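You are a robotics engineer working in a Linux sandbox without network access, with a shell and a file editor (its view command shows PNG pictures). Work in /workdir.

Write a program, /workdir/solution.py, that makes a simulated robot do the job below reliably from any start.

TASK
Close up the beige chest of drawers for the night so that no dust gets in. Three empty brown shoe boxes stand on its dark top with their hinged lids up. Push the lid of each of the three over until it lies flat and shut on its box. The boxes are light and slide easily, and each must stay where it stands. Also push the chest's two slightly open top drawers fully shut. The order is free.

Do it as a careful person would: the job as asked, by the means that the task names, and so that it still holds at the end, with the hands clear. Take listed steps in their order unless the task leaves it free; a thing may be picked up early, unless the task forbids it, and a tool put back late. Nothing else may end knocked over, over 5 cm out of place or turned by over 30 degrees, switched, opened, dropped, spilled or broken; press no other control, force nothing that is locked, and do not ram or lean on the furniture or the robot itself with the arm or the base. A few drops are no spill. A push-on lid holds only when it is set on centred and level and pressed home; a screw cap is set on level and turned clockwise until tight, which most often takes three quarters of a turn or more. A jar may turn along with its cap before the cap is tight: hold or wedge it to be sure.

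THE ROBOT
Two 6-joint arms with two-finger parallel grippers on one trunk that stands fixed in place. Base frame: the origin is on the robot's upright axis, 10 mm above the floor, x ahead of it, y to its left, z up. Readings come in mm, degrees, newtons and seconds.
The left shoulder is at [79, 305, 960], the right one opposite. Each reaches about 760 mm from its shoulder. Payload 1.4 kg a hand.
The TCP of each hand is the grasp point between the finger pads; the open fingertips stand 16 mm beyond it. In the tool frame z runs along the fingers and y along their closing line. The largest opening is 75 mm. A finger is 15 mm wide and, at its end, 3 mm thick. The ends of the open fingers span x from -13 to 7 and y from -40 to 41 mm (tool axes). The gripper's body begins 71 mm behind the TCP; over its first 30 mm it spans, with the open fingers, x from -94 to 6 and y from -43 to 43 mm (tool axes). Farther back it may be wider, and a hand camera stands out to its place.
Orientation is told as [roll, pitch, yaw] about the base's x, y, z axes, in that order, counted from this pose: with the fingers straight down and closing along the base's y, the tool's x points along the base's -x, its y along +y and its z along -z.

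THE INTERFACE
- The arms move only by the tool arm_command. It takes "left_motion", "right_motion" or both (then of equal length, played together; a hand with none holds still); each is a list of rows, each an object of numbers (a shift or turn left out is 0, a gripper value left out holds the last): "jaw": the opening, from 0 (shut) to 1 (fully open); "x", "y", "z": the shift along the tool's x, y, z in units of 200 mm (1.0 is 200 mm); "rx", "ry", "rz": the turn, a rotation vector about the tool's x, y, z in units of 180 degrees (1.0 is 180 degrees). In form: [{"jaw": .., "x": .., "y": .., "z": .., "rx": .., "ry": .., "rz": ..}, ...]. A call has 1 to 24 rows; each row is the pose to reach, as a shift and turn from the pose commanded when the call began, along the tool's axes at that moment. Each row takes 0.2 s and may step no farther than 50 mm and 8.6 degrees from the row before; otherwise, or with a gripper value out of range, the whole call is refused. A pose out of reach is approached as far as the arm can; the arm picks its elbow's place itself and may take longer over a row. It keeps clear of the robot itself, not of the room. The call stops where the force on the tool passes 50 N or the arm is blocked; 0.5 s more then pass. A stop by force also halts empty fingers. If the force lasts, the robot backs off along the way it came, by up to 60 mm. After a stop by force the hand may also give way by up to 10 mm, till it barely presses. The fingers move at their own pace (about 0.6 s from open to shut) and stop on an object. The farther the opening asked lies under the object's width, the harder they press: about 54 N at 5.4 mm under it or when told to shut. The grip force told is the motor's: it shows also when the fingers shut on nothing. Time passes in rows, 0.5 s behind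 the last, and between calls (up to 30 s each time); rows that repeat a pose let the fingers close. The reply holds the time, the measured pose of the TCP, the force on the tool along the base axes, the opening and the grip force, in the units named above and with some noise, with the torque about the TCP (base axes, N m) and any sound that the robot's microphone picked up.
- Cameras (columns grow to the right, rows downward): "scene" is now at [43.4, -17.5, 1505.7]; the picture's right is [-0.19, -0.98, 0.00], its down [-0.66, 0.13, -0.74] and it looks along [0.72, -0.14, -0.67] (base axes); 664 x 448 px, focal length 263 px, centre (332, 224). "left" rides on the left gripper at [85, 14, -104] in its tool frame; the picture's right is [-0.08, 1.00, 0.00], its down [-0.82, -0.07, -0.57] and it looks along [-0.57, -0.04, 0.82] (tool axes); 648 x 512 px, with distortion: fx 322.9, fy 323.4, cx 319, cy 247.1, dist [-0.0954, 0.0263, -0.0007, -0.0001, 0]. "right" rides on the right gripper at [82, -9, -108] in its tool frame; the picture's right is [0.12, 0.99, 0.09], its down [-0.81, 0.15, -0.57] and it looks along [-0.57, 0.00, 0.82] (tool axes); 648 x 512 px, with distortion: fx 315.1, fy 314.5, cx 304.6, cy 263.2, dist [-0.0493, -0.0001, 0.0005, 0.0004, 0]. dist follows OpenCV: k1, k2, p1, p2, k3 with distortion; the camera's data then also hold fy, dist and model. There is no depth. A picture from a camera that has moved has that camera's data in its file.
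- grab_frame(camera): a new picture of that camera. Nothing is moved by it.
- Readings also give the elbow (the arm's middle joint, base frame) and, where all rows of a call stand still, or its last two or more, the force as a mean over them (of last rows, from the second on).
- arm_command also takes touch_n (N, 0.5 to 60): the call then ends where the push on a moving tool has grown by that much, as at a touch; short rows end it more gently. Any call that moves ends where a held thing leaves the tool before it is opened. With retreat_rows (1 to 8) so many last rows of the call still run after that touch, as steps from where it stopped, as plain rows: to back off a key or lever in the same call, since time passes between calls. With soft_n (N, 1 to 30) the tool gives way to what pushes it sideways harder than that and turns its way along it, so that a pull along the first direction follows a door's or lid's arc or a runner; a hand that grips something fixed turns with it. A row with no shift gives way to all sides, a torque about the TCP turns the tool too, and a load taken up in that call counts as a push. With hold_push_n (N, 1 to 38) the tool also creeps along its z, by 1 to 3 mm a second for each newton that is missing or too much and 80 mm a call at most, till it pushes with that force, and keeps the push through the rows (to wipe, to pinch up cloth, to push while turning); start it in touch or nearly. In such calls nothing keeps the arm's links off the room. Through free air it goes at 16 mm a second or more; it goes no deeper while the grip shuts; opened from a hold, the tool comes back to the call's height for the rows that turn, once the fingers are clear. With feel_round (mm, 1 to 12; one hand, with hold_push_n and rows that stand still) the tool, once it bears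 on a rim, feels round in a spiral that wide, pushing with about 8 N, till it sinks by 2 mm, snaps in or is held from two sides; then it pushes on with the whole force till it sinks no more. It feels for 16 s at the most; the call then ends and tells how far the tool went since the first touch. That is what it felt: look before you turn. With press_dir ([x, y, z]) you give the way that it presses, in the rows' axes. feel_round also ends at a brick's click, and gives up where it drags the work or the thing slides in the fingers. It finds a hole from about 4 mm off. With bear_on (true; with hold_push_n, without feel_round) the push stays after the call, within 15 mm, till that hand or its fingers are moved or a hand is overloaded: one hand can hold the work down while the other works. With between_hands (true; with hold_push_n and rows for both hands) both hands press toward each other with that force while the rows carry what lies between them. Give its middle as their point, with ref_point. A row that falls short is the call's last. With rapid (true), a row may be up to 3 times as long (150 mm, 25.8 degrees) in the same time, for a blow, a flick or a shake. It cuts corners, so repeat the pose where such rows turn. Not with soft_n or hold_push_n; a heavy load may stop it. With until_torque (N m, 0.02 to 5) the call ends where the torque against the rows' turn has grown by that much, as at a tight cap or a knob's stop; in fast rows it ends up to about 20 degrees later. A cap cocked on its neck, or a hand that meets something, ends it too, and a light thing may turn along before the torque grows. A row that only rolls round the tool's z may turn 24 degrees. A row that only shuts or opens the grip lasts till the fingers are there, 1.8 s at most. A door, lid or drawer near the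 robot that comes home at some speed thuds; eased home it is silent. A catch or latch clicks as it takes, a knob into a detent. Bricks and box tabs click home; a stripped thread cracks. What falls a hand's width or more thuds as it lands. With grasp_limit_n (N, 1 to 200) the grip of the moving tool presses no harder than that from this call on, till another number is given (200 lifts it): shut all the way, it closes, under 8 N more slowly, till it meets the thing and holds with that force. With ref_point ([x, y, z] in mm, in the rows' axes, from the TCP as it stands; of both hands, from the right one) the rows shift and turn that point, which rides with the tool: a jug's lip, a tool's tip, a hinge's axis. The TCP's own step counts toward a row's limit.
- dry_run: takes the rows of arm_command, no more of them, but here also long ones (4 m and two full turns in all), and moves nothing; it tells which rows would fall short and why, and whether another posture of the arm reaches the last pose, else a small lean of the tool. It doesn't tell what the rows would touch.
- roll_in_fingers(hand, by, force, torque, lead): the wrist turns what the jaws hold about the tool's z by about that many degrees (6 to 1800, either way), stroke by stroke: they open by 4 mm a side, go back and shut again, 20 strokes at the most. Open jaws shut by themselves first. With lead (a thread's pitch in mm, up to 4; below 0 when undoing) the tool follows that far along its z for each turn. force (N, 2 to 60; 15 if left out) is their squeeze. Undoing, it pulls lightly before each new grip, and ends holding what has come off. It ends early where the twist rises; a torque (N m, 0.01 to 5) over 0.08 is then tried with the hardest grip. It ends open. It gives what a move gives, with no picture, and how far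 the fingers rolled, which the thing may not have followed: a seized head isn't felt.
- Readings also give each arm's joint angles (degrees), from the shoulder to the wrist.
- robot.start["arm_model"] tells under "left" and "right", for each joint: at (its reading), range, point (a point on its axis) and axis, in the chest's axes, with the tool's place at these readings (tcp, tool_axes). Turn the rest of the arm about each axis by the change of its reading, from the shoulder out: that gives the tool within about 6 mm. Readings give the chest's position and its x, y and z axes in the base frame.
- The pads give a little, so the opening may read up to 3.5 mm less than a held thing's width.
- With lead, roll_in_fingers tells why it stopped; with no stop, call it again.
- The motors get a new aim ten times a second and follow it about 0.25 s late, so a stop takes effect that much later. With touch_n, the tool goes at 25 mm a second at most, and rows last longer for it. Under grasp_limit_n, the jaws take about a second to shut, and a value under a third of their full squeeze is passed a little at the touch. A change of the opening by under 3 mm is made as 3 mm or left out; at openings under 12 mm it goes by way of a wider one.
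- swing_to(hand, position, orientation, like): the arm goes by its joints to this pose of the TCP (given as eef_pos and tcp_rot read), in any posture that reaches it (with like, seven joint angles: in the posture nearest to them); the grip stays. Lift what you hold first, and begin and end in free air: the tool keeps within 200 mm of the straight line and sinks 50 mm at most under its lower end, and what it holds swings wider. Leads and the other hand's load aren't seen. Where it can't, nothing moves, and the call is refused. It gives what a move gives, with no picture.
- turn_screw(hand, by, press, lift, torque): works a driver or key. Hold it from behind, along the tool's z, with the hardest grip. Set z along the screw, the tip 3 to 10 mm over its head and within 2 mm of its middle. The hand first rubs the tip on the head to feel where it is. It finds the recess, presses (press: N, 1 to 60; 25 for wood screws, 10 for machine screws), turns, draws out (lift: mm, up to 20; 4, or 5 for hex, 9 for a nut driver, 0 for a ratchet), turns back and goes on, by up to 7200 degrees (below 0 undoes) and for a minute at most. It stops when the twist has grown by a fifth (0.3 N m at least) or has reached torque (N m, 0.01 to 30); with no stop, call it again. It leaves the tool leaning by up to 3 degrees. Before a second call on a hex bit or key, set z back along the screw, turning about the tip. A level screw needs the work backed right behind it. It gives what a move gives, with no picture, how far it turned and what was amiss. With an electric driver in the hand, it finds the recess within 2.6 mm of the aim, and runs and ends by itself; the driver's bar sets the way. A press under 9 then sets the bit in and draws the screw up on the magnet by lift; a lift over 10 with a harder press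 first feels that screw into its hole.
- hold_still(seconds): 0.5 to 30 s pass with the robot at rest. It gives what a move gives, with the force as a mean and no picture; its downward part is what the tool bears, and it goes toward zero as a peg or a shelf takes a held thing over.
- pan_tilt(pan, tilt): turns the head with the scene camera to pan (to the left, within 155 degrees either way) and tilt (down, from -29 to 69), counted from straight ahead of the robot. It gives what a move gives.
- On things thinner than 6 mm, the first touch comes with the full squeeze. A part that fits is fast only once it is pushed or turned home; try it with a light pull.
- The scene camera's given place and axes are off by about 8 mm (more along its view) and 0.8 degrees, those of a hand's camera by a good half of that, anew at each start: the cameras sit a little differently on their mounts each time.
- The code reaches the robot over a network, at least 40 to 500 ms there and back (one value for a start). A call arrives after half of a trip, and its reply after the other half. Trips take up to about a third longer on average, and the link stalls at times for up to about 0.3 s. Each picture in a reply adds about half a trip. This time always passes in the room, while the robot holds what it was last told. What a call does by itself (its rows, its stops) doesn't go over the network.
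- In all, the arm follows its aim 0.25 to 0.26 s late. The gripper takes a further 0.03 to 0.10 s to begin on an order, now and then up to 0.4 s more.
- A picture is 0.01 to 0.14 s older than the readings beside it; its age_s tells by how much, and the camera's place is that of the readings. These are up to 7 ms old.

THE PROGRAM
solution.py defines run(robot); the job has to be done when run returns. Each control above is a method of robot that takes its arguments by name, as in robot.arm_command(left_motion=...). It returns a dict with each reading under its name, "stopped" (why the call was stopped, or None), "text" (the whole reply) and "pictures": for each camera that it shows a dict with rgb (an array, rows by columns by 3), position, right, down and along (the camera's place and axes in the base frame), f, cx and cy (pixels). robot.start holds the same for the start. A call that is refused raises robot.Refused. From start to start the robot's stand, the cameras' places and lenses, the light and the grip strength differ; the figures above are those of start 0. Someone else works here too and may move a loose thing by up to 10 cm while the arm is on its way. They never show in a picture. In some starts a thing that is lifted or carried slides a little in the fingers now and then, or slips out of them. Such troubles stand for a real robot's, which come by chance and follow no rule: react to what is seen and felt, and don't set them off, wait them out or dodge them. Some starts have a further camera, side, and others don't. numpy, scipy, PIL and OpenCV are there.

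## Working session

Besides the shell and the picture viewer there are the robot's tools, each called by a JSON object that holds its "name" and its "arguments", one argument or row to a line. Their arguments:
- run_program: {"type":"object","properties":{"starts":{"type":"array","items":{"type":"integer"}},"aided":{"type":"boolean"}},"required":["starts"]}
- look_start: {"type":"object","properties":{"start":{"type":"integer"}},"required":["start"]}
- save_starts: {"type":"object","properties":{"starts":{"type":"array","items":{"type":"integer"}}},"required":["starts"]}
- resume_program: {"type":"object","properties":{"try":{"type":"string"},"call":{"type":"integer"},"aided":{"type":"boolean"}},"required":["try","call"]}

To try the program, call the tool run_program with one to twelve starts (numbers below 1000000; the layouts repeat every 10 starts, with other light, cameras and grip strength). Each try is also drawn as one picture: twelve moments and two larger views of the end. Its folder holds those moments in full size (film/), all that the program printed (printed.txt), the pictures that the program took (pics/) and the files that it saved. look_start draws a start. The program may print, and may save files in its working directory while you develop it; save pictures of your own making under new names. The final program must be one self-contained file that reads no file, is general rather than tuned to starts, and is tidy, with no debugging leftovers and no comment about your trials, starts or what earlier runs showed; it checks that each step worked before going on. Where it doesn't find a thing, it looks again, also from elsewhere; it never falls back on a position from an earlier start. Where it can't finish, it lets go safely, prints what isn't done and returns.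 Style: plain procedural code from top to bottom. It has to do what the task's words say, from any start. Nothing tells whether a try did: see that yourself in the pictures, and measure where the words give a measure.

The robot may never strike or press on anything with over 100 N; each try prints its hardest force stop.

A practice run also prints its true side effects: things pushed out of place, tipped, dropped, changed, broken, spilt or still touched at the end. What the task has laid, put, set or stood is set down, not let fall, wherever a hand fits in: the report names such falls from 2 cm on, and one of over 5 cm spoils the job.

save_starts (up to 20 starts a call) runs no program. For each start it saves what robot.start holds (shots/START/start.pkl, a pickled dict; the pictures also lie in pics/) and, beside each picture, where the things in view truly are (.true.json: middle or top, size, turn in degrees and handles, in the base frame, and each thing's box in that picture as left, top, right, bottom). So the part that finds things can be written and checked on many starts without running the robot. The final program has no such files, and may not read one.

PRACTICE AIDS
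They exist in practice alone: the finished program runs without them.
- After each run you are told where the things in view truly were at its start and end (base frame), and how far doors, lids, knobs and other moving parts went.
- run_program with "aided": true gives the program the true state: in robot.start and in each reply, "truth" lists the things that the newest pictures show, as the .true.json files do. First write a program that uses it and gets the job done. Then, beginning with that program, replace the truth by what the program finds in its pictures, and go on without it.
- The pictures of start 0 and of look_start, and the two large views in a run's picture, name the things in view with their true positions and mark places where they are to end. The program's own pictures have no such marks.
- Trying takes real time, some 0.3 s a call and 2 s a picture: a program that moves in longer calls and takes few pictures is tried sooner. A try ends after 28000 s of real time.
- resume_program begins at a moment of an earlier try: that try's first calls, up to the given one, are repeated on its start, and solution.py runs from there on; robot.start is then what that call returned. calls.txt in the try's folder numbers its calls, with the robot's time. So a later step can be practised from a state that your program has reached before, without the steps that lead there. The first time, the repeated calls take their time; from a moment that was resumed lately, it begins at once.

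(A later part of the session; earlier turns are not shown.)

View /workdir/runs/040_start5777/film.png

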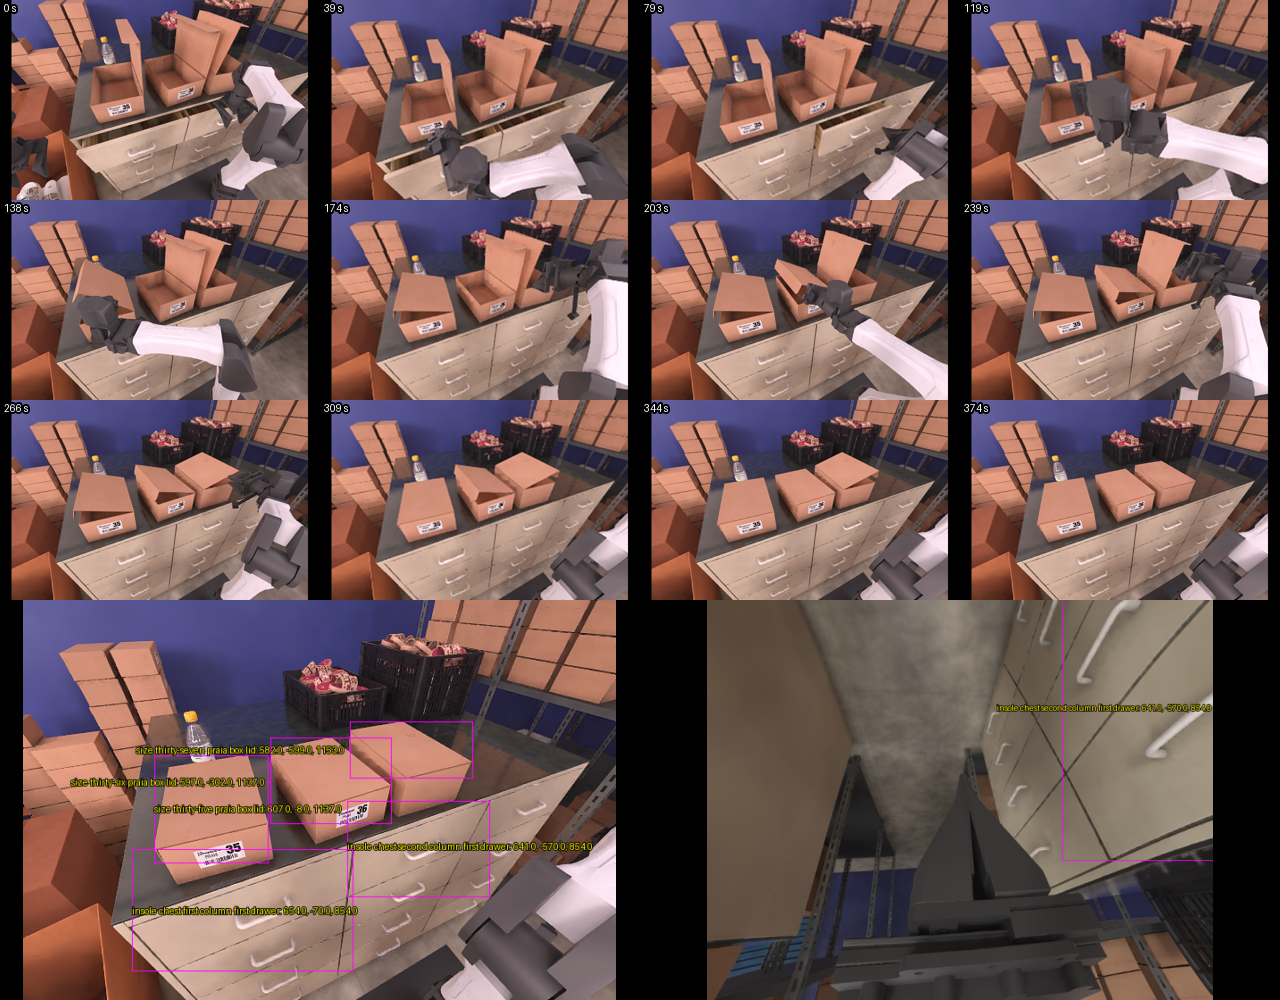

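```bash
cd /workdir && sed -n 420,830p solution.py
```

```text
        k1, k2, p1, p2, k3 = view["dist"]
        r2 = np.minimum((flat ** 2).sum(-1, keepdims=True), 3)
        flat = flat * (1 + r2 * (k1 + r2 * (k2 + r2 * k3)) + 2 * flat @ [[p2], [p1]]) + r2 * [p2, p1]
    return flat * view["focal"] + view["centre"]


def cells(view, pixels):
    """The nearest rows and columns within the picture."""
    height, width = view["clear"].shape
    whole = np.rint(pixels).astype(int)
    return np.clip(whole[..., 1], 0, height - 1), np.clip(whole[..., 0], 0, width - 1)


def in_sight(view, points, solids):
    """Which points lie in the picture and behind none of the solids."""
    seen = view["clear"][cells(view, project(view, points))]
    starts = points + 5 * unit(view["place"] - points)
    for middle, axes, half in solids:
        way = (view["place"] - starts) @ axes + 1e-9
        cuts = [(sign * np.maximum(half - 1.5, 0.1) - (starts - middle) @ axes) / way for sign in (-1, 1)]
        seen &= np.maximum(np.minimum(*cuts).max(-1), 0) > np.minimum(np.maximum(*cuts).min(-1), 1)
    return seen


def layers(run, kinds):
    """Which of a view's distance maps belongs to each line, from its run in the picture and its kind."""
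    direction = np.rint(np.arctan2(run[..., 1], run[..., 0]) / np.pi * DIRECTIONS).astype(int) % DIRECTIONS
    return np.where(kinds < BEIGE, direction, DIRECTIONS + kinds - BEIGE)


def misfit(view, lines, kinds, reach, unseen=0.7):
    """How far outlines are from what the picture shows: 0 if right on it, 1 if `reach` pixels off, else `unseen`."""
    first, last = [project(view, lines[..., end, :]).astype(np.float32) for end in (0, 1)]
    layer, costs = layers(last - first, kinds), []
    for share in (0.1, 0.3, 0.5, 0.7, 0.9):
        row, column = cells(view, first + share * (last - first))
        off = np.minimum(view["distances"][layer, row, column] / reach, 1)
        costs.append(np.where(view["clear"][row, column], off, unseen).mean(-1))
    return np.mean(costs, 0)


def search(cost, low, high, count, reach):
    """Ten parameter sets between low and high with a low cost(parameters, reach), by ever narrower random draws."""
    random = np.random.default_rng(0)
    low, high = np.array(low, float), np.array(high, float)
    tries = random.uniform(low, high, (count, len(low)))
    best = tries[np.argsort(np.hstack([cost(part, reach) for part in np.split(tries, count // 1000)]))[:count // 200]]
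    step = 0.4 * (high - low) / count ** (1 / np.count_nonzero(high - low))
    for narrow in np.geomspace(1, 0.2, 12):
        tries = np.clip(best + step * narrow * random.normal(size=(24, *best.shape)), low, high)
        tries[0] = best
        costs = cost(tries.reshape(-1, len(low)), reach * narrow).reshape(tries.shape[:2])
        best = tries[costs.argmin(0), np.arange(len(best))][np.argsort(costs.min(0))[:max(len(best) * 3 // 4, 10)]]
    return best[:10]


def colours_at(view, pixels):
    return cv2.remap(view["colours"], pixels.astype(np.float32), None, cv2.INTER_CUBIC, borderMode=cv2.BORDER_REPLICATE)


def nearest_edges(view, pixels, normals, kinds, reach):
    """How far along its normal the best edge of its kind lies from each pixel, and how distinct that is (0 to 1)."""
    steps = np.arange(-reach - 3, reach + 3.1, 0.25)
    across = pixels[:, None] + steps[:, None] * normals[:, None]
    beside = normals[:, None, ::-1] * [1, -1]
    profile = np.mean([colours_at(view, across + k * beside) for k in range(-2, 3)], 0)
    change = profile[:, 16:-8] - profile[:, 8:-16]
    contrast = np.linalg.norm(change[..., :3], axis=-1)
    sides = np.array([profile[:, :-24, 0], profile[:, 24:, 0]]) - profile[:, 12:-12, 0]
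    response = np.choose(kinds[:, None], [contrast, 2 * sides.min(0), -2 * sides.max(0), change[..., 0] / 2,
                                          3 * contrast * change[..., 3]])
    peaks = (response[:, 1:-1] >= response[:, :-2]) & (response[:, 1:-1] > response[:, 2:])
    strength = peaks * np.tanh(np.maximum(response[:, 1:-1] - 0.02, 0) / 0.1)
    steps = steps[13:-13]
    best = (strength * np.exp(-0.7 * (steps / reach) ** 2)).argmax(1)
    return steps[best], strength[np.arange(len(best)), best]


def samples(view, lines, solids):
    """Spots in sight, a few pixels apart, on the lines: their lines' numbers, the weights of its ends and its run."""
    run = project(view, lines[:, 1]) - project(view, lines[:, 0])
    counts = np.clip(np.linalg.norm(run, axis=-1) / 4, 2, 60).astype(int)
    which = np.repeat(np.arange(len(lines)), counts)
    share = np.hstack([(np.arange(count) + 0.5) / count for count in counts])
    weights = np.stack([1 - share, share], -1)[..., None]
    seen = in_sight(view, (lines[which] * weights).sum(1), solids)
    return which[seen], weights[seen], run[which[seen]]


def refine(model, guess, spread, reach, expected=None):
    """Adjust parameters, known within `spread` of the expected or guessed ones, till the outline lies on the edges.

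    model(parameters) gives a view, lines, their kinds and the solids that may hide them.
    """
    values, spread = np.array(guess, float), np.array(spread, float)
    expected = values if expected is None else expected
    for window in np.geomspace(reach, 2, 6).round():
        view, lines, kinds, solids = model(values)
        on_edges = kinds < BEIGE
        which, weights, run = samples(view, lines[on_edges], solids)
        if len(which) < 10:
            break
        nearby = map(model, np.vstack([values, values + 0.01 * np.diag(spread)]))
        pixels, *nudged = [project(v, (ends[on_edges][which] * weights).sum(1)) for v, ends, _, _ in nearby]
        normals = unit(run[:, ::-1] * [1, -1])
        slopes = ((nudged - pixels) * normals).sum(-1) / 0.01
        offsets, strength = nearest_edges(view, pixels, normals, kinds[on_edges][which], window)
        step = np.zeros(len(values))
        for _ in range(6):
            weighted = slopes * strength / (1 + ((offsets - step @ slopes) / (0.5 * window)) ** 2) ** 2
            step = np.linalg.solve(weighted @ slopes.T + np.eye(len(step)),
                                   weighted @ offsets - (values - expected) / np.maximum(spread, 1e-9))
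        values = values + step * spread
    return values


def evidence(view, lines, kinds, solids):
    """How much in the picture speaks for an outline, less what speaks against it, and the share that is borne out."""
    which, weights, run = samples(view, lines, solids)
    row, column = cells(view, project(view, (lines[which] * weights).sum(1)))
    borne_out = view["distances"][layers(run, kinds[which]), row, column] < 2.5
    spots = np.unique((row // 5 * 1000 + column // 5)[borne_out & (kinds[which] < BEIGE)])
    return len(spots) - np.count_nonzero(~borne_out), np.count_nonzero(borne_out) / max(len(which), 60)


# ---------------------------------------------------------------- finding the chest and the boxes

BOX_COUNT = 3
AJAR = 28.0
NEARLY_FLAT = 6.0
WELL_SEEN = 0.76


def outline(rows):
    """Lines and kinds from rows of a kind and the corners that its lines join."""
    lines = [(kind, pair) for kind, *corners in rows for pair in zip(corners, corners[1:])]
    return np.array([pair for _, pair in lines], float), np.array([kind for kind, _ in lines])


def handle_row(column, row):
    y, z = drawer_middle(column), HANDLE_LEVEL - row * DRAWER_HEIGHT
    return LIGHT_LINE, (-HANDLE_OUT, y - HANDLE_HALF + 12, z), (-HANDLE_OUT, y + HANDLE_HALF - 12, z)


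def carcass_outline():
    low, lowest = DRAWER_TOP - DRAWER_HEIGHT, DRAWER_TOP - 4 * DRAWER_HEIGHT
    return outline([(LIGHT_BORDER, *[(0, y, -TOP_SHEET) for y in np.linspace(CHEST_RIGHT, CHEST_LEFT, 5)]),
                    *[(EDGE, (0, y, -TOP_SHEET), (0, y, low), (0, y, lowest)) for y in (CHEST_LEFT, CHEST_RIGHT)],
                    *[(DARK_LINE, (0, y, low), (0, y, lowest)) for y in (DRAWER_WIDTH - 1, 0, -DRAWER_WIDTH)],
                    *[handle_row(column, row) for column in range(3) for row in range(1, 4)], handle_row(2, 0),
                    (DARK, (8, CHEST_LEFT, 0), (8, -DRAWER_WIDTH, 0), (60, CHEST_RIGHT, 0)),
                    (BEIGE, (0, CHEST_LEFT, -15), (0, 0, -15), (0, CHEST_RIGHT, -15))])


def drawer_outline(index, ajar):
    left, right = drawer_middle(index) + np.array([1, -1]) * (DRAWER_WIDTH / 2 - DRAWER_GAP)
    rows = [handle_row(index, 0), (BEIGE, (0, left, -70), (0, right, -70))]
    if ajar:
        rows += [(kind, *[(DRAWER_BOARD + behind, y, DRAWER_TOP) for y in np.linspace(right, left, 3)])
                 for kind, behind in ((LIGHT_BORDER, 0), (DARK, 8))]
    if ajar and index == 0:
        rows += [(EDGE, (0, left, DRAWER_TOP), (0, left, DRAWER_TOP - DRAWER_HEIGHT))]
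    if index == 1:
        rows += [(DARK_LINE, (0, 0, DRAWER_TOP), (0, 0, DRAWER_TOP - DRAWER_HEIGHT))]
    return outline(rows)


def placed(lines, origin, axes, scale):
    points = lines.reshape(*lines.shape[:-3], -1, 3) @ np.swapaxes(axes * scale[..., None, None], -1, -2)
    return points.reshape(*points.shape[:-2], -1, 2, 3) + origin[..., None, None, :]


def chest_lines(chest, drawers, ajar):
    origin, axes = chest_frame(chest)
    parts = [carcass_outline()] + [drawer_outline(index, ajar[index]) for index in range(2)]
    origins = [origin] + [origin - axes[..., 0] * drawers[..., index, None] for index in range(2)]
    lines = [placed(part[0], at, axes, chest[..., SCALE]) for part, at in zip(parts, origins)]
    return np.concatenate(lines, -3), np.hstack([part[1] for part in parts])


def box_lines(chest, box):
    hinge, axes, lid, size = box_frames(chest, box)
    a, b, w, r, f = 0, BOX_LENGTH, BOX_WIDTH, LID_WIDTH, -FLAP
    corners = [(a, 0), (a, w), (b, w), (b, 0), (a, 0)]
    body = outline([(EDGE, *[(*corner, -1) for corner in corners]),
                    (EDGE, *[(*corner, 0) for corner in corners[:4]]),
                    *[(EDGE, (*corner, -1), (*corner, 0)) for corner in corners[:4]],
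                    (BROWN, (a, 15, -0.85), (a, 15, -0.1), (a, w - 15, -0.1), (a, w - 15, -0.85)),
                    (BROWN, (a, w - 15, 0), (b - 15, w - 15, 0), (b - 15, 0, 0)),
                    (NOT_BROWN, (-12, 0, -1), (-12, w, -1))])
    a, b = LID_INSET, BOX_LENGTH - LID_INSET
    top = outline([(EDGE, (a, 0, 0), (a, r, 0), (b, r, 0), (b, 0, 0)), (DARK_LINE, (a, 0, -1), (b, 0, -1)),
                   (EDGE, (a, r, 0), (FLAP_INSET, r, f + 8)), (EDGE, (b, r, 0), (BOX_LENGTH - FLAP_INSET, r, f + 8)),
                   (EDGE, (a + 15, r, f), (b - 15, r, f)),
                   (BROWN, (15, 0, 0), (15, r, 0), (b, r / 2, 0)), (BROWN, (a, r, f / 2), (b, r, f / 2))])
    stretch = np.where([False, False, True], box[..., HEIGHT, None, None], 1)
    lines = [placed(body[0], hinge - HINGE_RISE * UP, axes * stretch, size), placed(top[0], hinge, lid, size)]
    return np.concatenate(lines, -3), np.r_[body[1], top[1]]


def borders(view, solids):
    """The cuboids' edges. Those that bound a cuboid as the camera sees it run anticlockwise and are brown borders."""
    lines, kinds = [], []
    for middle, axes, half in solids:
        eye = (view["place"] - middle) @ axes
        for k, a, b in itertools.product(range(3), (-1, 1), (-1, 1)):
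            i, j = (k + 1) % 3, (k + 2) % 3
            first, second = a * eye[i] > half[i], b * eye[j] > half[j]
            centre = middle + a * half[i] * axes[:, i] + b * half[j] * axes[:, j]
            run = np.cross(a * axes[:, i], b * axes[:, j]) * half[k] * (1 if first else -1)
            lines.append([centre - run, centre + run])
            kinds.append(BROWN if first == second else BROWN_BORDER)
    return np.array(lines), np.array(kinds)


def hiding_solids(scene):
    chest = scene["chest"]
    return ([drawer_solids(chest, index, out)[0] for index, out in enumerate(scene["drawers"])]
            + [solid for box in scene["boxes"] for solid in box_solids(chest, box)] + TRUNK[:1])


def levelled(view, tilt):
    """The head camera's view, set right for its tilt on its mount: a roll and a pitch."""
    right = view["axes"][:, 0]
    return shifted(view, np.r_[0, 0, 0, tilt @ [np.cross(UP, right), right]], view["place"])


def fit_chest(view, scene):
    """Measure the chest and its drawers finely. Returns the share of the outline borne out.

    The scale and the camera's tilt are measured too, but are left alone once boxes have been sized by them.
    """
    ajar, solids = scene["drawers"] > AJAR, hiding_solids(scene)

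    def model(p):
        return levelled(view, p[4:6]), *chest_lines(p[:4], p[6:], ajar), solids

    spread, reach = ([5, 5, 0.5, 0, 0, 0], 4) if scene["boxes"] else ([50, 50, 5, 0.05, 0.5, 0.5], 8)
    values = refine(model, [*scene["chest"], *scene["tilt"], *scene["drawers"]], [*spread, 30, 30], reach)
    scene.update(chest=values[:4], tilt=values[4:6], drawers=values[6:])
    return evidence(*model(values))[1]


def find_drawers(view, scene):
    """Set roughly how far each drawer stands out: by the dark gap behind its front, or else by its white handle."""
    origin, axes = chest_frame(scene["chest"])

    def light(index, outs, behind, level, half_length):
        strip = np.linspace([behind, -half_length, level], [behind, half_length, level], 30)
        strip = origin + scene["chest"][SCALE] * (strip + [0, drawer_middle(index), 0]) @ axes.T
        return np.median(colours_at(view, project(view, strip - outs[:, None, None] * axes[:, 0]))[..., 0], 1)

    for index in range(2):
        outs = np.arange(AJAR, 200.0)
        rail = light(index, np.zeros(1), 0, DRAWER_TOP / 2, 180)
        gap = light(index, outs, DRAWER_BOARD, DRAWER_TOP, 180) < rail - 0.3
        if gap[0]:
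            scene["drawers"][index] = outs[gap.argmin()]
        else:
            scene["drawers"][index] = light(index, np.arange(AJAR + 8.0), -HANDLE_OUT, HANDLE_LEVEL, 45).argmax()


def find_chest(view):
    """A scene with the chest alone, or None if the picture does not show it."""
    def cost(p, reach):
        return misfit(view, *chest_lines(p[:, :4], p[:, [4, 4]], [True, True]), reach)

    best = search(cost, [260, -550, -22, 0.9, 30], [680, 550, 22, 1.1, 100], 100000, 20)[0]
    scene = {"chest": best[:4], "tilt": np.zeros(2), "drawers": best[[4, 4]], "boxes": []}
    return scene if fit_chest(view, scene) > WELL_SEEN else None


def without_box(scene, index):
    return {**scene, "boxes": scene["boxes"][:index] + scene["boxes"][index + 1:]}


def fit_box(view, chest, guesses, solids, spread=(15, 15, 4, 6, 0, 0, 0)):
    """Of the guesses, each measured finely, the box with the most evidence, and the share of it that is borne out."""
    def model(box):
        return view, *box_lines(chest, box), solids + box_solids(chest, box)

    fits = [refine(model, guess, spread, 5) for guess in guesses]
    best = max(fits, key=lambda box: evidence(*model(box)))
    return best, evidence(*model(best))[1]


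def likely_boxes(view, scene, low, high, count):
    """Boxes within these limits that suit the picture, stand on the top and are clear of the scene's boxes."""
    origin, axes = chest_frame(scene["chest"])

    def cost(boxes, reach):
        overhangs = (boxes[:, :2] - origin[:2]) @ axes[:2, 0] < 40
        taken = sum(np.linalg.norm(boxes[:, :2] - other[:2], axis=-1) < 0.85 * BOX_WIDTH for other in scene["boxes"])
        return misfit(view, *box_lines(scene["chest"], boxes), reach) + taken + overhangs

    return list(search(cost, low, high, count, 14))


def find_boxes(view, scene):
    """Fill the scene with the open boxes on the chest, from left to right. False unless all are clearly seen."""
    chest, spread = scene["chest"], (15, 15, 4, 6, 6, 0.01, 0)
    low = [chest[X] + 40, chest[Y] - 600, chest[YAW] - 25, 50, 104, 1]
    high = [chest[X] + 320, chest[Y] + 450, chest[YAW] + 25, 125, 128, 1]
    scene["boxes"] = []
    for _ in range(BOX_COUNT):
        guesses = [box for falls in (1, -1) for box in likely_boxes(view, scene, [*low, falls], [*high, falls], 60000)]
        scene["boxes"].append(fit_box(view, chest, guesses, hiding_solids(scene), spread)[0])
    fits = [fit_box(view, chest, [box], hiding_solids(without_box(scene, index)), spread)
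            for index, box in enumerate(scene["boxes"])]
    scene["boxes"] = sorted((box for box, _ in fits), key=lambda box: -box[Y])
    return all(matched > WELL_SEEN for _, matched in fits)


def find_box_again(view, scene, index, swing):
    """Measure a box anew; it may have been moved, and its lid turned by up to `swing`. False if not clearly seen."""
    chest, box, rest = scene["chest"], scene["boxes"][index], without_box(scene, index)
    play = np.array([110, 110, 20, 0, 0, 0, 0])
    angles = np.linspace(max(box[ANGLE] - swing, 0), box[ANGLE] + swing, 3)
    guesses = [box, with_angle(box, angles[0])]
    for low, high in zip(angles, angles[1:]):
        guesses += likely_boxes(view, rest, with_angle(box - play, low), with_angle(box + play, high), 12000)[:5]
    found, matched = fit_box(view, chest, guesses, hiding_solids(rest))
    if found[ANGLE] < NEARLY_FLAT:
        # Any edge close by can pass for that of a nearly flat lid, so only its brown border counts here.
        found = refine(lambda box: (view, *borders(view, box_solids(chest, box)[1:2]), hiding_solids(rest)),
                       found, (0, 0, 0, 3, 0, 0, 0), 5)
    if matched > WELL_SEEN:
        scene["boxes"][index] = found
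    return matched > WELL_SEEN


def find_boxes_again(view, scene):
    """An open box's rim looks much like a shut lid, so only a lid that was just tipped is sought at all angles."""
    tipped = scene.pop("tipped", None)
    return all([find_box_again(view, scene, index, 100 if index == tipped else 40) for index in range(BOX_COUNT)])


def locate_camera(view, scene, index, spread):
    """A hand camera's view, known within `spread` (mm, degrees), set right by one box and its neighbours.

    None if that box is not clearly seen.
    """
    chest, box = scene["chest"], scene["boxes"][index]
    hinge, _, lid, _ = box_frames(chest, box)
    solids, outlines = hiding_solids(scene), [box_lines(chest, each) for each in scene["boxes"]]
    lines, kinds = map(np.concatenate, zip(*outlines))
    seen = sum(in_sight(view, spots, solids) for spots in np.linspace(lines[:, 0], lines[:, 1], 7)[1:-1]) > 1
    if np.count_nonzero(seen) < 4:
        return None

    def moved(error):
        return shifted(view, error, hinge + lid @ [50, LID_WIDTH / 2, 0])

    def whole(error):
        return moved(error), lines, kinds, solids

    def lid_alone(error):
        return moved(error), *borders(moved(error), box_solids(chest, box)[1:]), solids

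    spread = np.repeat(spread, 3)
    guesses = search(lambda errors, reach: misfit(moved(errors), lines[seen], kinds[seen], reach, 0.3),
                     -3 * spread, 3 * spread, 60000, 10 + spread[0])
    fits = [refine(whole, guess, spread, 10, np.zeros(6)) for guess in guesses]
    best = max(fits, key=lambda error: evidence(*whole(error)))
    if evidence(moved(best), *outlines[index], solids)[1] <= WELL_SEEN:
        return None
    return moved(refine(lid_alone, best, np.repeat([2, 0.5], 3), 10))


# ---------------------------------------------------------------- planning the pushes
#
# A hinge can be stiffer than the light box's hold on the top, so a push from one side would slide the box.
# Instead the lid's edge is taken loosely between the fingers, as in a fork, and pushed over by rolling the
# hand round the hinge, on a slightly tighter arc so that the box is not lifted. Once the lid is too low to
# act as a wedge, a fingertip presses it shut from above.

FORK_RADIUS, ROLL_RADIUS, FORK_DEPTH, FORK_CLEAR = 134.0, 125.0, 45.0, -38.0
FORK_LEAD, FORK_STAGES = 6.0, (100, 80, 65, 51, 38)
LOW_RADIUS, LOW_DEPTH, LOW_STAGES = 150.0, 25.0, (28, 19)
FORK_MIDDLE = np.array([-16.0, 0.0, 16.0 - FORK_DEPTH])


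def fork_pose(chest, box, depth, slant, lead=0.0, behind=0.0, radius=FORK_RADIUS):
    """The hand with its fingers `depth` past the lid's near edge, `radius` from its hinge and so far `behind` it.

    The fingers point towards the hinge by `slant`, and the hand is rolled ahead of the lid by `lead`.
    """
    hinge, _, lid, _ = box_frames(chest, box)
    along, outward, _ = (lid @ turn(0, -lead) @ turn(2, -slant)).T
    tool = np.stack([-outward, np.cross(outward, along), along], 1)
    return hinge + lid @ [depth - FORK_DEPTH, radius, behind - CARD / 2] - tool @ FORK_MIDDLE, tool


def poses_cost(arm, poses, solids):
    """How cramped the worst of these poses is; infinite if one is not feasible."""
    q = inverse(arm, *map(np.array, zip(*poses)))
    balls = forward(arm, q)[2]
    return np.max(shortfall(joint_room(q), 25, 3) + shortfall(room_to_self(arm, balls), 35, 8)
                  + shortfall(room_to(solids, balls, BEHIND_FINGERS), 25, 3))


def best_slant(scene, index, arm):
    """The slant with which this arm tips a lid most easily, as (cost, slant); the cost is infinite if it cannot."""
    chest, box, others = scene["chest"], scene["boxes"][index], scene_solids(without_box(scene, index))
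    choices = []
    for slant in (0, 10, -10, -20):
        poses = [fork_pose(chest, box, depth, slant) for depth in (FORK_CLEAR, FORK_DEPTH)]
        poses += [fork_pose(chest, with_angle(box, angle), FORK_DEPTH, slant, FORK_LEAD)
                  for angle in np.linspace(box[ANGLE], FORK_STAGES[-1], 4)]
        poses += [fork_pose(chest, with_angle(box, LOW_STAGES[-1]), depth, slant, radius=LOW_RADIUS)
                  for depth in (LOW_DEPTH, FORK_CLEAR)]
```

```bash
cd /workdir && sed -n 830,1226p solution.py
```

```text
                  for depth in (LOW_DEPTH, FORK_CLEAR)]
        choices.append((poses_cost(arm, poses, others) + abs(slant) / 100, slant))
    return min(choices)


def plan_fork(scene, index, arms):
    """The arms that can tip a lid over, each with a pose from which its camera sees the box. The best come first."""
    plans = []
    for arm in arms:
        cost = best_slant(scene, index, arm)[0]
        for slant, depth in itertools.product((20, 30, 10, 0), (-85, -65, -50)):
            viewpoint = fork_pose(scene["chest"], scene["boxes"][index], depth, slant)
            poor_view = abs(slant - 20) / 25 + (depth + 85) / 200
            plans.append((arm, viewpoint, cost + poses_cost(arm, [viewpoint], scene_solids(scene)) + poor_view))
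    return [plan[:2] for plan in sorted(plans, key=lambda plan: plan[-1]) if np.isfinite(plan[-1])]


def press_stations(scene, index, depth):
    """The fingertip's way straight down on a low lid, a little beyond its middle line and `depth` from its near end."""
    chest, box = scene["chest"], scene["boxes"][index]
    hinge, axes, _, size = box_frames(chest, box)
    others = [solid for other in without_box(scene, index)["boxes"] for solid in box_solids(chest, other)]
    across, start = 0.6 * BOX_WIDTH * size, box[ANGLE]
    return [{"tip": hinge + axes @ [depth, across, across * np.tan(np.radians(angle)) + TIP_RADIUS + above],
             "avoid": scene_solids(scene, boxes=False), "near": others + box_solids(chest, with_angle(box, angle))}
            for angle, above in ((start, 55), (start, 1), (start / 2, 1), (0, 1))]


def drawer_stations(scene, index, aside):
    """The fingertip's way to push a drawer shut, above its handle and so far aside from its middle."""
    chest, out = scene["chest"], scene["drawers"][index]
    origin, axes = chest_frame(chest)
    spot = origin + axes @ [0, drawer_middle(index) + aside, -80] * chest[SCALE]
    body, *avoid = scene_solids(scene, without_drawer=index)
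    return [{"tip": spot - axes[:, 0] * (ahead + TIP_RADIUS), "avoid": avoid, "push": axes[:, 0],
             "near": [body] + drawer_solids(chest, index, min(ahead, out))} for ahead in (out + 35, out, out / 2, 0)]


# ---------------------------------------------------------------- moving
#
# `rig` holds the "robot", its newest reply ("reading") and its two "arms".

def read_pose(reading, hand):
    axes = Rotation.from_euler("xyz", reading[hand + "_tcp_rot"], degrees=True).as_matrix() @ FINGERS_DOWN
    return np.array(reading[hand + "_eef_pos"], float), axes


def displaced(pose, error):
    """A hand's pose moved by error[:3] (mm) and turned about its wrist by error[3:] (degrees, base axes)."""
    axes = Rotation.from_rotvec(error[3:], degrees=True).as_matrix() @ pose[1]
    return pose[0] + error[:3] + (axes - pose[1]) @ WRIST_TO_TCP, axes


def true_pose(arm):
    return displaced(arm["aim"], arm["error"])


def note_true_pose(arm, pose):
    arm["error"][3:] = Rotation.from_matrix(pose[1] @ arm["aim"][1].T).as_rotvec(degrees=True)
    arm["error"][:3] += pose[0] - true_pose(arm)[0]


def pose_line(a, b, step):
    """Poses from a (left out) to b, at most `step` mm and a few degrees apart."""
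    twist = Rotation.from_matrix(a[1].T @ b[1]).as_rotvec()
    count = int(max(np.linalg.norm(b[0] - a[0]) / step, np.degrees(np.linalg.norm(twist)) / 7)) + 1
    return [(a[0] + (b[0] - a[0]) * t, a[1] @ Rotation.from_rotvec(twist * t).as_matrix())
            for t in np.arange(1, count + 1) / count]


def move(rig, arm, poses, step=40, gap=None):
    """Lead the hand through the poses, `step` mm a row, while its fingers go to `gap`. False if it ended early."""
    path = [arm["aim"]]
    for pose in poses:
        path += pose_line(path[-1], displaced(pose, -arm["error"]), step)
    if gap is not None:
        arm["gap"] = gap
    for first in range(1, len(path), 24):
        (place, axes), part = arm["aim"], path[first:first + 24]
        steps = [np.r_[(p - place) @ axes / 200, Rotation.from_matrix(axes.T @ r).as_rotvec() / np.pi] for p, r in part]
        rows = [dict(zip(("x", "y", "z", "rx", "ry", "rz"), row.tolist()), jaw=arm["gap"] / 75) for row in steps]
        rig["reading"] = rig["robot"].arm_command(**{arm["name"] + "_motion": rows})
        if rig["reading"]["stopped"]:
            arm["aim"] = read_pose(rig["reading"], arm["name"])
            return False
        if fell_short := re.search(r"out of reach\D*(\d+)", rig["reading"]["text"]):
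            arm["aim"] = part[:int(fell_short[1])][-1]
            return False
        arm["aim"] = part[-1]
    return True


def find_way(arm, goal, solids):
    """Poses that lead round the solids to the joint angles `goal`, or None."""
    way = plan_way(arm, inverse(arm, *true_pose(arm)), goal, solids)
    if way is None:
        return None
    tcp, axes, _ = forward(arm, np.vstack([joint_line(a, b, 5.0)[1:] for a, b in zip(way, way[1:])]))
    return list(zip(tcp, axes))


def travel(rig, arm, way, step=40):
    """Follow a way that ends in free air. False if the hand did not arrive; rows then count from where it is."""
    finished = move(rig, arm, way, step)
    reached = read_pose(rig["reading"], arm["name"])
    if np.linalg.norm(reached[0] - arm["aim"][0]) > 20:
        arm["aim"] = reached
        return False
    return finished


def park(rig, solids):
    """Bring both arms to rest at the sides, with shut fingers. False if one did not get there."""
    robot = rig["robot"]
    for arm in rig["arms"]:
        rest = forward(arm, rest_joints(arm))[:2]
        if np.linalg.norm(true_pose(arm)[0] - rest[0]) < 20:
            continue
        ways = (find_way(arm, rest_joints(arm), solids) for _ in range(3))
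        if not any(way and travel(rig, arm, way) for way in ways):
            return False
        move(rig, arm, [rest], gap=0)
        # Rows count from the robot's own last command: one absolute pose makes sure that "aim" is the same.
        place, axes = arm["aim"]
        angles = Rotation.from_matrix(axes @ FINGERS_DOWN).as_euler("xyz", degrees=True)
        try:
            rig["reading"] = robot.swing_to(hand=arm["name"], position=place.tolist(), orientation=angles.tolist())
        except robot.Refused:
            arm["aim"] = read_pose(rig["reading"], arm["name"])
    return True


# ---------------------------------------------------------------- looking

HEAD = np.array([-40.0, 0.0, 1530.0])

# Corners, in the tool frame, of what a hand's camera sees of the gripper's body and of one shut finger.
BODY_CORNERS = np.array(list(itertools.product((-94, 6), (-45, 45), (-62, -110))))
FINGER_CORNERS = np.array([[10, -2, 16], [10, 5, 16], [-13, -2, 16], [9, 27, -45], [6, 27, -68], [-70, -2, -68]])


def take_view(rig, camera, covers=()):
    return make_view(rig["robot"].grab_frame(camera=camera)["pictures"][camera], covers)


def turn_head(rig, pan, tilt):
    if np.abs(np.subtract(rig["reading"]["head pan, tilt"], (pan, tilt))).max() > 2:
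        rig["reading"] = rig["robot"].pan_tilt(pan=float(pan), tilt=float(tilt))


def look(rig, scene, find):
    """The scene measured anew, with its boxes found by `find`, trying several head poses. None if none shows it."""
    origin, axes = chest_frame(scene["chest"])
    x, y, z = origin + axes @ [60, 0, 40] - HEAD
    for aside, lower in ((0, 0), (-18, -5), (18, -5), (-9, 6), (9, 6)):
        turn_head(rig, 0.8 * np.degrees(np.arctan2(y, x)) + aside, np.degrees(np.arctan2(-z, np.hypot(x, y))) + lower)
        view, fresh = take_view(rig, "scene"), copy.deepcopy(scene)
        fit_chest(view, fresh)
        find_drawers(levelled(view, fresh["tilt"]), fresh)
        if fit_chest(view, fresh) > WELL_SEEN and find(levelled(view, fresh["tilt"]), fresh):
            return fresh
    return None


def survey(rig):
    """Look round till the chest and its boxes are found. None if they are not."""
    for pan, tilt in (rig["reading"]["head pan, tilt"], (0, 45), (25, 45), (-25, 45), (45, 40), (-45, 40)):
        turn_head(rig, pan, tilt)
        scene = find_chest(take_view(rig, "scene"))
        scene = scene and look(rig, scene, find_boxes)
        if scene:
            return scene
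    return None


def watch_box(rig, scene, index, arm, guesses):
    """A box as the head camera shows it past the working arm, or None if it is not clearly seen."""
    balls = forward(arm, inverse(arm, *true_pose(arm)))[2]
    links = [(middle, np.eye(3), np.full(3, radius)) for middle, radius in zip(balls, BALL_RADII)]
    view = levelled(take_view(rig, "scene"), scene["tilt"])
    box, share = fit_box(view, scene["chest"], guesses, hiding_solids(without_box(scene, index)) + links)
    return box if share > WELL_SEEN else None


def carried(frame, before, after):
    """Where a frame (place, axes) gets to when it rides on another that goes from `before` to `after`."""
    twist = after[1] @ before[1].T
    return after[0] + twist @ (frame[0] - before[0]), twist @ frame[1]


def sight_hand(rig, scene, index, arm, spread):
    """Find by the hand's camera how the hand truly stands to a box, and note its error. False if that fails."""
    read, finger = read_pose(rig["reading"], arm["name"]), FINGER_CORNERS + [0, arm["gap"] / 2, 0]
    covers = [read[0] + part @ read[1].T for part in (BODY_CORNERS, finger, finger * [1, -1, 1])]
    view = take_view(rig, arm["name"], covers)
    camera = view["place"], view["axes"]
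    view["place"], view["axes"] = carried(camera, read, true_pose(arm))
    view = locate_camera(view, scene, index, spread)
    if view is None:
        return False
    note_true_pose(arm, carried(read, camera, (view["place"], view["axes"])))
    return True


# ---------------------------------------------------------------- the steps

OPEN_GAP, WIDE_GAP, NARROW_GAP, LOOSE_GAP, FORK_GAP = 66.0, 37.0, 22.0, 16.0, 7.0
MOST_SLIP = 35.0
DRAWER_SHUT, LID_SHUT, LID_LOW = 2.5, 2.0, 33.0
DRAWER_FORCES, LID_FORCES = (32, 38, 44), (7, 10, 13)
ATTEMPTS = 3


def set_out(rig, scene, plans):
    """Travel to the first of the plans (arm, pose, ...) that there is a way to, and return it. None on failure."""
    for plan in plans[:10]:
        arm, pose = plan[:2]
        way = find_way(arm, inverse(arm, *pose), scene_solids(scene))
        if way:
            return plan if travel(rig, arm, way) else None
    return None


def push_home(rig, arm, pose, direction, force):
    """Press on from the pose with this force till the fingertip gets no farther."""
    reached = -np.inf
    for _ in range(8):
        place, axes = displaced(read_pose(rig["reading"], arm["name"]), arm["error"])
        advance = min((place + axes @ TIP - pose[0] - pose[1] @ TIP) @ direction, 45)
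        if advance < reached + 1:
            return
        reached = advance
        if not move(rig, arm, [pressing(arm, (pose[0] + advance * direction, pose[1]), force * direction)], 7):
            return


def push(rig, scene, choices, direction, force):
    """Push something home with the shut fingertips, along the best of the choices (penalty, stations)."""
    plans = []
    for arm, (penalty, stations) in itertools.product(rig["arms"], choices):
        cost, poses = plan_stroke(arm, stations)
        unsighted = 0 if arm["error"].any() else 0.5
        if poses:
            plans.append((arm, poses[0], poses, cost + penalty + unsighted))
    plan = set_out(rig, scene, sorted(plans, key=lambda plan: plan[-1]))
    if plan is None:
        return
    arm, _, poses, _ = plan
    if move(rig, arm, [pressing(arm, pose, force / 4 * direction) for pose in poses[1:]], 5):
        push_home(rig, arm, poses[-1], direction, force)
    travel(rig, arm, poses[::-1], 20)


def shut_drawer(rig, scene, index, attempt):
    choices = [(abs(aside) / 400, drawer_stations(scene, index, aside)) for aside in (0, -110, 110, -180, 180)]
    push(rig, scene, choices, chest_frame(scene["chest"])[1][:, 0], DRAWER_FORCES[attempt])


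def press_lid(rig, scene, index, attempt):
    choices = [((BOX_LENGTH / 2 - depth) / 80, press_stations(scene, index, depth)) for depth in (135, 100, 65)]
    push(rig, scene, choices, -UP, LID_FORCES[attempt])


def sight_from(rig, scene, index, arm, pose, spread):
    """Come to rest at the pose with open fingers and sight the hand against a box. False if either fails."""
    return move(rig, arm, [pose] * 3, 12, OPEN_GAP) and sight_hand(rig, scene, index, arm, spread)


def enter_fork(rig, scene, index, arm, slant):
    """Bring the fingers on both sides of a lid. False, with the hand still clear, if the box is not seen in place."""
    chest, box = scene["chest"], scene["boxes"][index]
    if not sight_from(rig, scene, index, arm, fork_pose(chest, box, FORK_CLEAR, slant), (5, 1)):
        return False
    seen = watch_box(rig, scene, index, arm, [box])
    if seen is not None and np.linalg.norm(seen[:2] - box[:2]) > 12:
        return False
    move(rig, arm, [fork_pose(chest, box, FORK_DEPTH / 2, slant)], 7, WIDE_GAP)
    move(rig, arm, [fork_pose(chest, box, FORK_DEPTH, slant)], 7, NARROW_GAP)
    return True


def roll_lid(rig, scene, index, arm, slant):
    """Push the lid between the fingers over in stages, and keep its box in the scene up to date.

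    After each stage the lid shows where the fingers truly are. A slip of the box to the side is taken back by
    rolling the hand more or less far ahead, and a creep along its length is met by reaching in more or less far.
    """
    chest, start, lead, depth = scene["chest"], scene["boxes"][index], FORK_LEAD, FORK_DEPTH
    home, axes, _, _ = box_frames(chest, start)
    move(rig, arm, [fork_pose(chest, start, FORK_DEPTH, slant, ahead) for ahead in (0, 0, 0, 0, lead)], gap=FORK_GAP)
    for angle in [angle for angle in FORK_STAGES if angle < start[ANGLE] - 5]:
        pose = fork_pose(chest, with_angle(start, angle), depth, slant, lead, radius=ROLL_RADIUS)
        if not move(rig, arm, [pose], 7):
            return
        expected = with_angle(scene["boxes"][index], angle)
        guesses = [expected + np.r_[slip * axes[:2, 1], np.zeros(5)] for slip in (0, -12, 12)]
        seen = watch_box(rig, scene, index, arm, guesses)
        scene["boxes"][index] = expected if seen is None else seen
        if seen is None:
            continue
        (hinge, _, lid, _), (place, tool) = box_frames(chest, seen), true_pose(arm)
        middle = place + tool @ FORK_MIDDLE
        creep, slip, _ = (hinge - home) @ axes
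        aside = (hinge - middle) @ lid[:, 2] - CARD / 2
        if max(abs(creep), abs(slip), abs(aside)) > MOST_SLIP:
            return
        steepness = np.sin(np.radians(angle))
        skew = (seen[YAW] - start[YAW]) * steepness / 2
        tool = Rotation.from_rotvec(skew * lid[:, 1], degrees=True).as_matrix() @ tool
        note_true_pose(arm, (middle + aside * lid[:, 2] - tool @ FORK_MIDDLE, tool))
        slip_angle = np.degrees(slip * steepness / ROLL_RADIUS)
        lead = np.clip(lead + np.median([0, seen[ANGLE] - angle, slip_angle]) / 2, 0, 2 * FORK_LEAD)
        depth = np.clip(depth - creep, FORK_DEPTH - 8, FORK_DEPTH + 8)


def lower_lid(rig, scene, index, arm, slant):
    """Push the lid on with the upper finger's end, far from the hinge, where the lower finger has room over the rim."""
    chest, box, short = scene["chest"], scene["boxes"][index], 0
    loose = fork_pose(chest, box, FORK_DEPTH, slant, radius=ROLL_RADIUS)
    move(rig, arm, [loose] * 4 + [fork_pose(chest, box, LOW_DEPTH, slant, radius=LOW_RADIUS + 3)], 7, WIDE_GAP)
    for angle in LOW_STAGES:
        aimed, expected = with_angle(box, angle - short), with_angle(box, angle)
        pose = fork_pose(chest, aimed, LOW_DEPTH, slant, behind=(CARD - LOOSE_GAP) / 2, radius=LOW_RADIUS)
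        move(rig, arm, [pose], 7, LOOSE_GAP)
        seen = watch_box(rig, scene, index, arm, [expected])
        scene["boxes"][index] = expected if seen is None else seen
        short = np.clip(scene["boxes"][index][ANGLE] - angle, -5, 5)


def leave_fork(rig, scene, index, arm, slant):
    """Open the fingers clear of the lid, from where they have got to, and draw them out.

    If the box is seen to come along, it is put back and they are drawn out a little higher, then a little lower.
    """
    chest, box = scene["chest"], scene["boxes"][index]
    hinge, _, lid, _ = box_frames(chest, box)
    place, tool = displaced(read_pose(rig["reading"], arm["name"]), arm["error"])
    rise = (arm["gap"] + WIDE_GAP + CARD) / 2 - LOOSE_GAP
    depth, radius, behind = (place + tool @ FORK_MIDDLE - hinge) @ lid + [FORK_DEPTH, 0, rise]
    along = np.r_[lid[:2, 0], np.zeros(5)]
    for higher in (0, 7, -7):
        inside, outside, clear = [fork_pose(chest, box, reach, slant, behind=behind + higher, radius=radius)
                                  for reach in (depth, FORK_CLEAR / 2, FORK_CLEAR)]
        move(rig, arm, [inside] * 4 + [outside], 9, WIDE_GAP)
        seen = watch_box(rig, scene, index, arm, [box - dragged * along for dragged in (0, 20, 40, 60)])
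        if seen is None or (box - seen) @ along < 15:
            break
    move(rig, arm, [clear], 12)
    arm["gap"] = LOOSE_GAP


def tip_lid(rig, scene, index, attempt):
    """Take a raised lid's edge between the fingers, push it over till it is low and draw the fingers off."""
    plan = set_out(rig, scene, plan_fork(scene, index, rig["arms"])[3 * attempt:])
    if plan is None or not sight_from(rig, scene, index, *plan, (20, 3.5)):
        return
    arm = plan[0]
    cost, slant = best_slant(scene, index, arm)
    if np.isfinite(cost) and enter_fork(rig, scene, index, arm, slant):
        scene["tipped"], sighted = index, arm["error"].copy()
        roll_lid(rig, scene, index, arm, slant)
        if scene["boxes"][index][ANGLE] < FORK_STAGES[-1] + 10:
            lower_lid(rig, scene, index, arm, slant)
        leave_fork(rig, scene, index, arm, slant)
        arm["error"] = sighted


def steps_left(scene):
    """What is still open, as (name, action, index), in the order of work: drawers, raised lids, low lids."""
    drawers = [(f"top drawer {index + 1} from the left", shut_drawer, index)
               for index, out in enumerate(scene["drawers"]) if out > DRAWER_SHUT]
    lids = [(f"the lid of box {index + 1} from the left", tip_lid if box[ANGLE] > LID_LOW else press_lid, index)
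            for index, box in enumerate(scene["boxes"]) if box[ANGLE] > LID_SHUT]
    return sorted(drawers + lids, key=lambda step: step[1] is press_lid)


def run(robot):
    arms = [{"name": name, "side": side, "aim": read_pose(robot.start, name), "gap": 0.0, "error": np.zeros(6)}
            for name, side in (("left", 1), ("right", -1))]
    rig = {"robot": robot, "reading": robot.start, "arms": arms}
    scene = park(rig, []) and survey(rig)
    if not scene:
        print("Not done: the drawers and lids are untouched, as I could not get a clear view of them.")
        return
    tried = []
    while due := [step for step in steps_left(scene) if tried.count(step) < ATTEMPTS]:
        step = min(due, key=tried.count)
        _, action, index = step
        action(rig, scene, index, tried.count(step))
        tried.append(step)
        fresh = park(rig, scene_solids(scene)) and look(rig, scene, find_boxes_again)
        if not fresh:
            print("Stopped: I could not get a clear view to check the last step.")
            break
        scene = fresh
    for name, _, _ in steps_left(scene):
        print(f"Not done: {name} was not seen to be shut.")
```

```bash
cd /workdir; cmp solution.py dev/final_v6.txt && echo "solution.py unchanged"; ls runs/040_start5000 runs/040_start5000/film; python - <<'E'
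from PIL import Image, ImageDraw
import glob
runs = sorted(glob.glob('/workdir/runs/040_start*'))
sheet = Image.new('RGB', (4 * 480, 3 * 300))
for k, r in enumerate(runs):
    im = Image.open(r + '/film.png').convert('RGB').crop((0, 600, 640, 1000)).resize((480, 300))
    ImageDraw.Draw(im).text((22, 4), r.split('start')[-1], fill='white')
    sheet.paste(im, (k % 4 * 480, k // 4 * 300))
sheet.save('/workdir/dev/ends_040.png')
E
```

```text
solution.py unchanged
runs/040_start5000:
calls.txt
film
film.png
pics
printed.txt
solution.py

runs/040_start5000/film:
00_0s.png
01_32s.png
02_74s.png
03_103s.png
04_115s.png
05_145s.png
06_176s.png
07_205s.png
08_222s.png
09_250s.png
10_283s.png
11_309s.png
```

View /workdir/dev/ends_040.png

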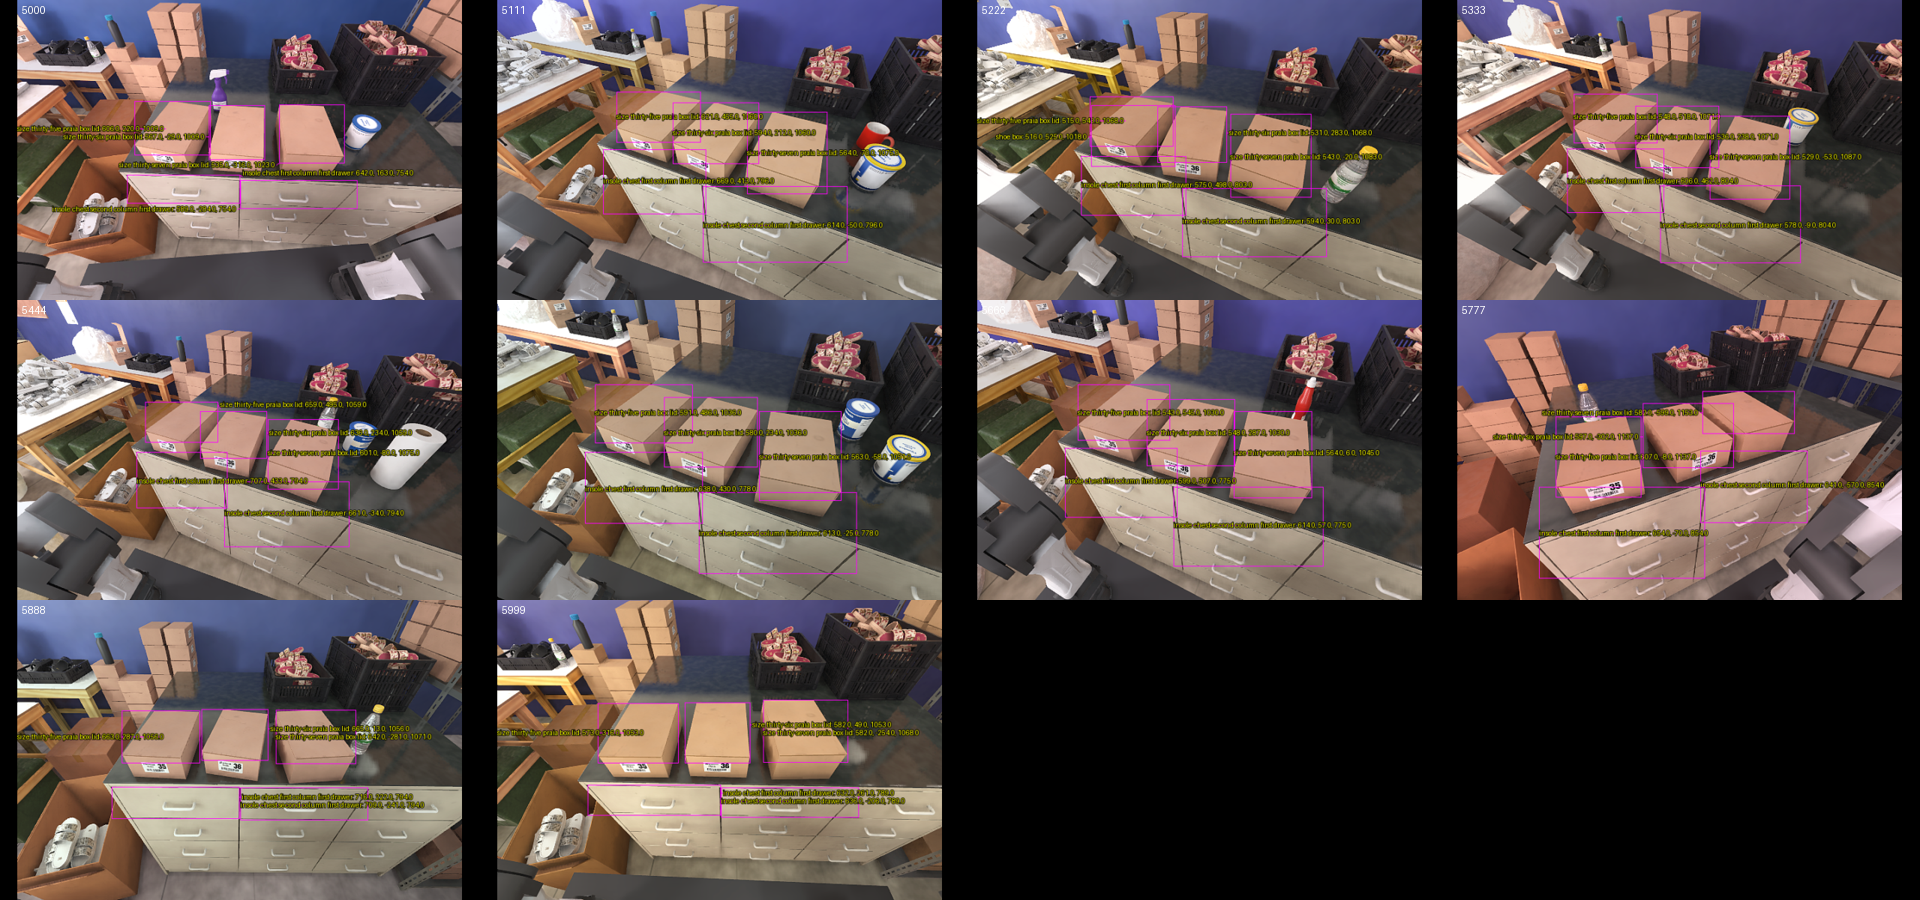

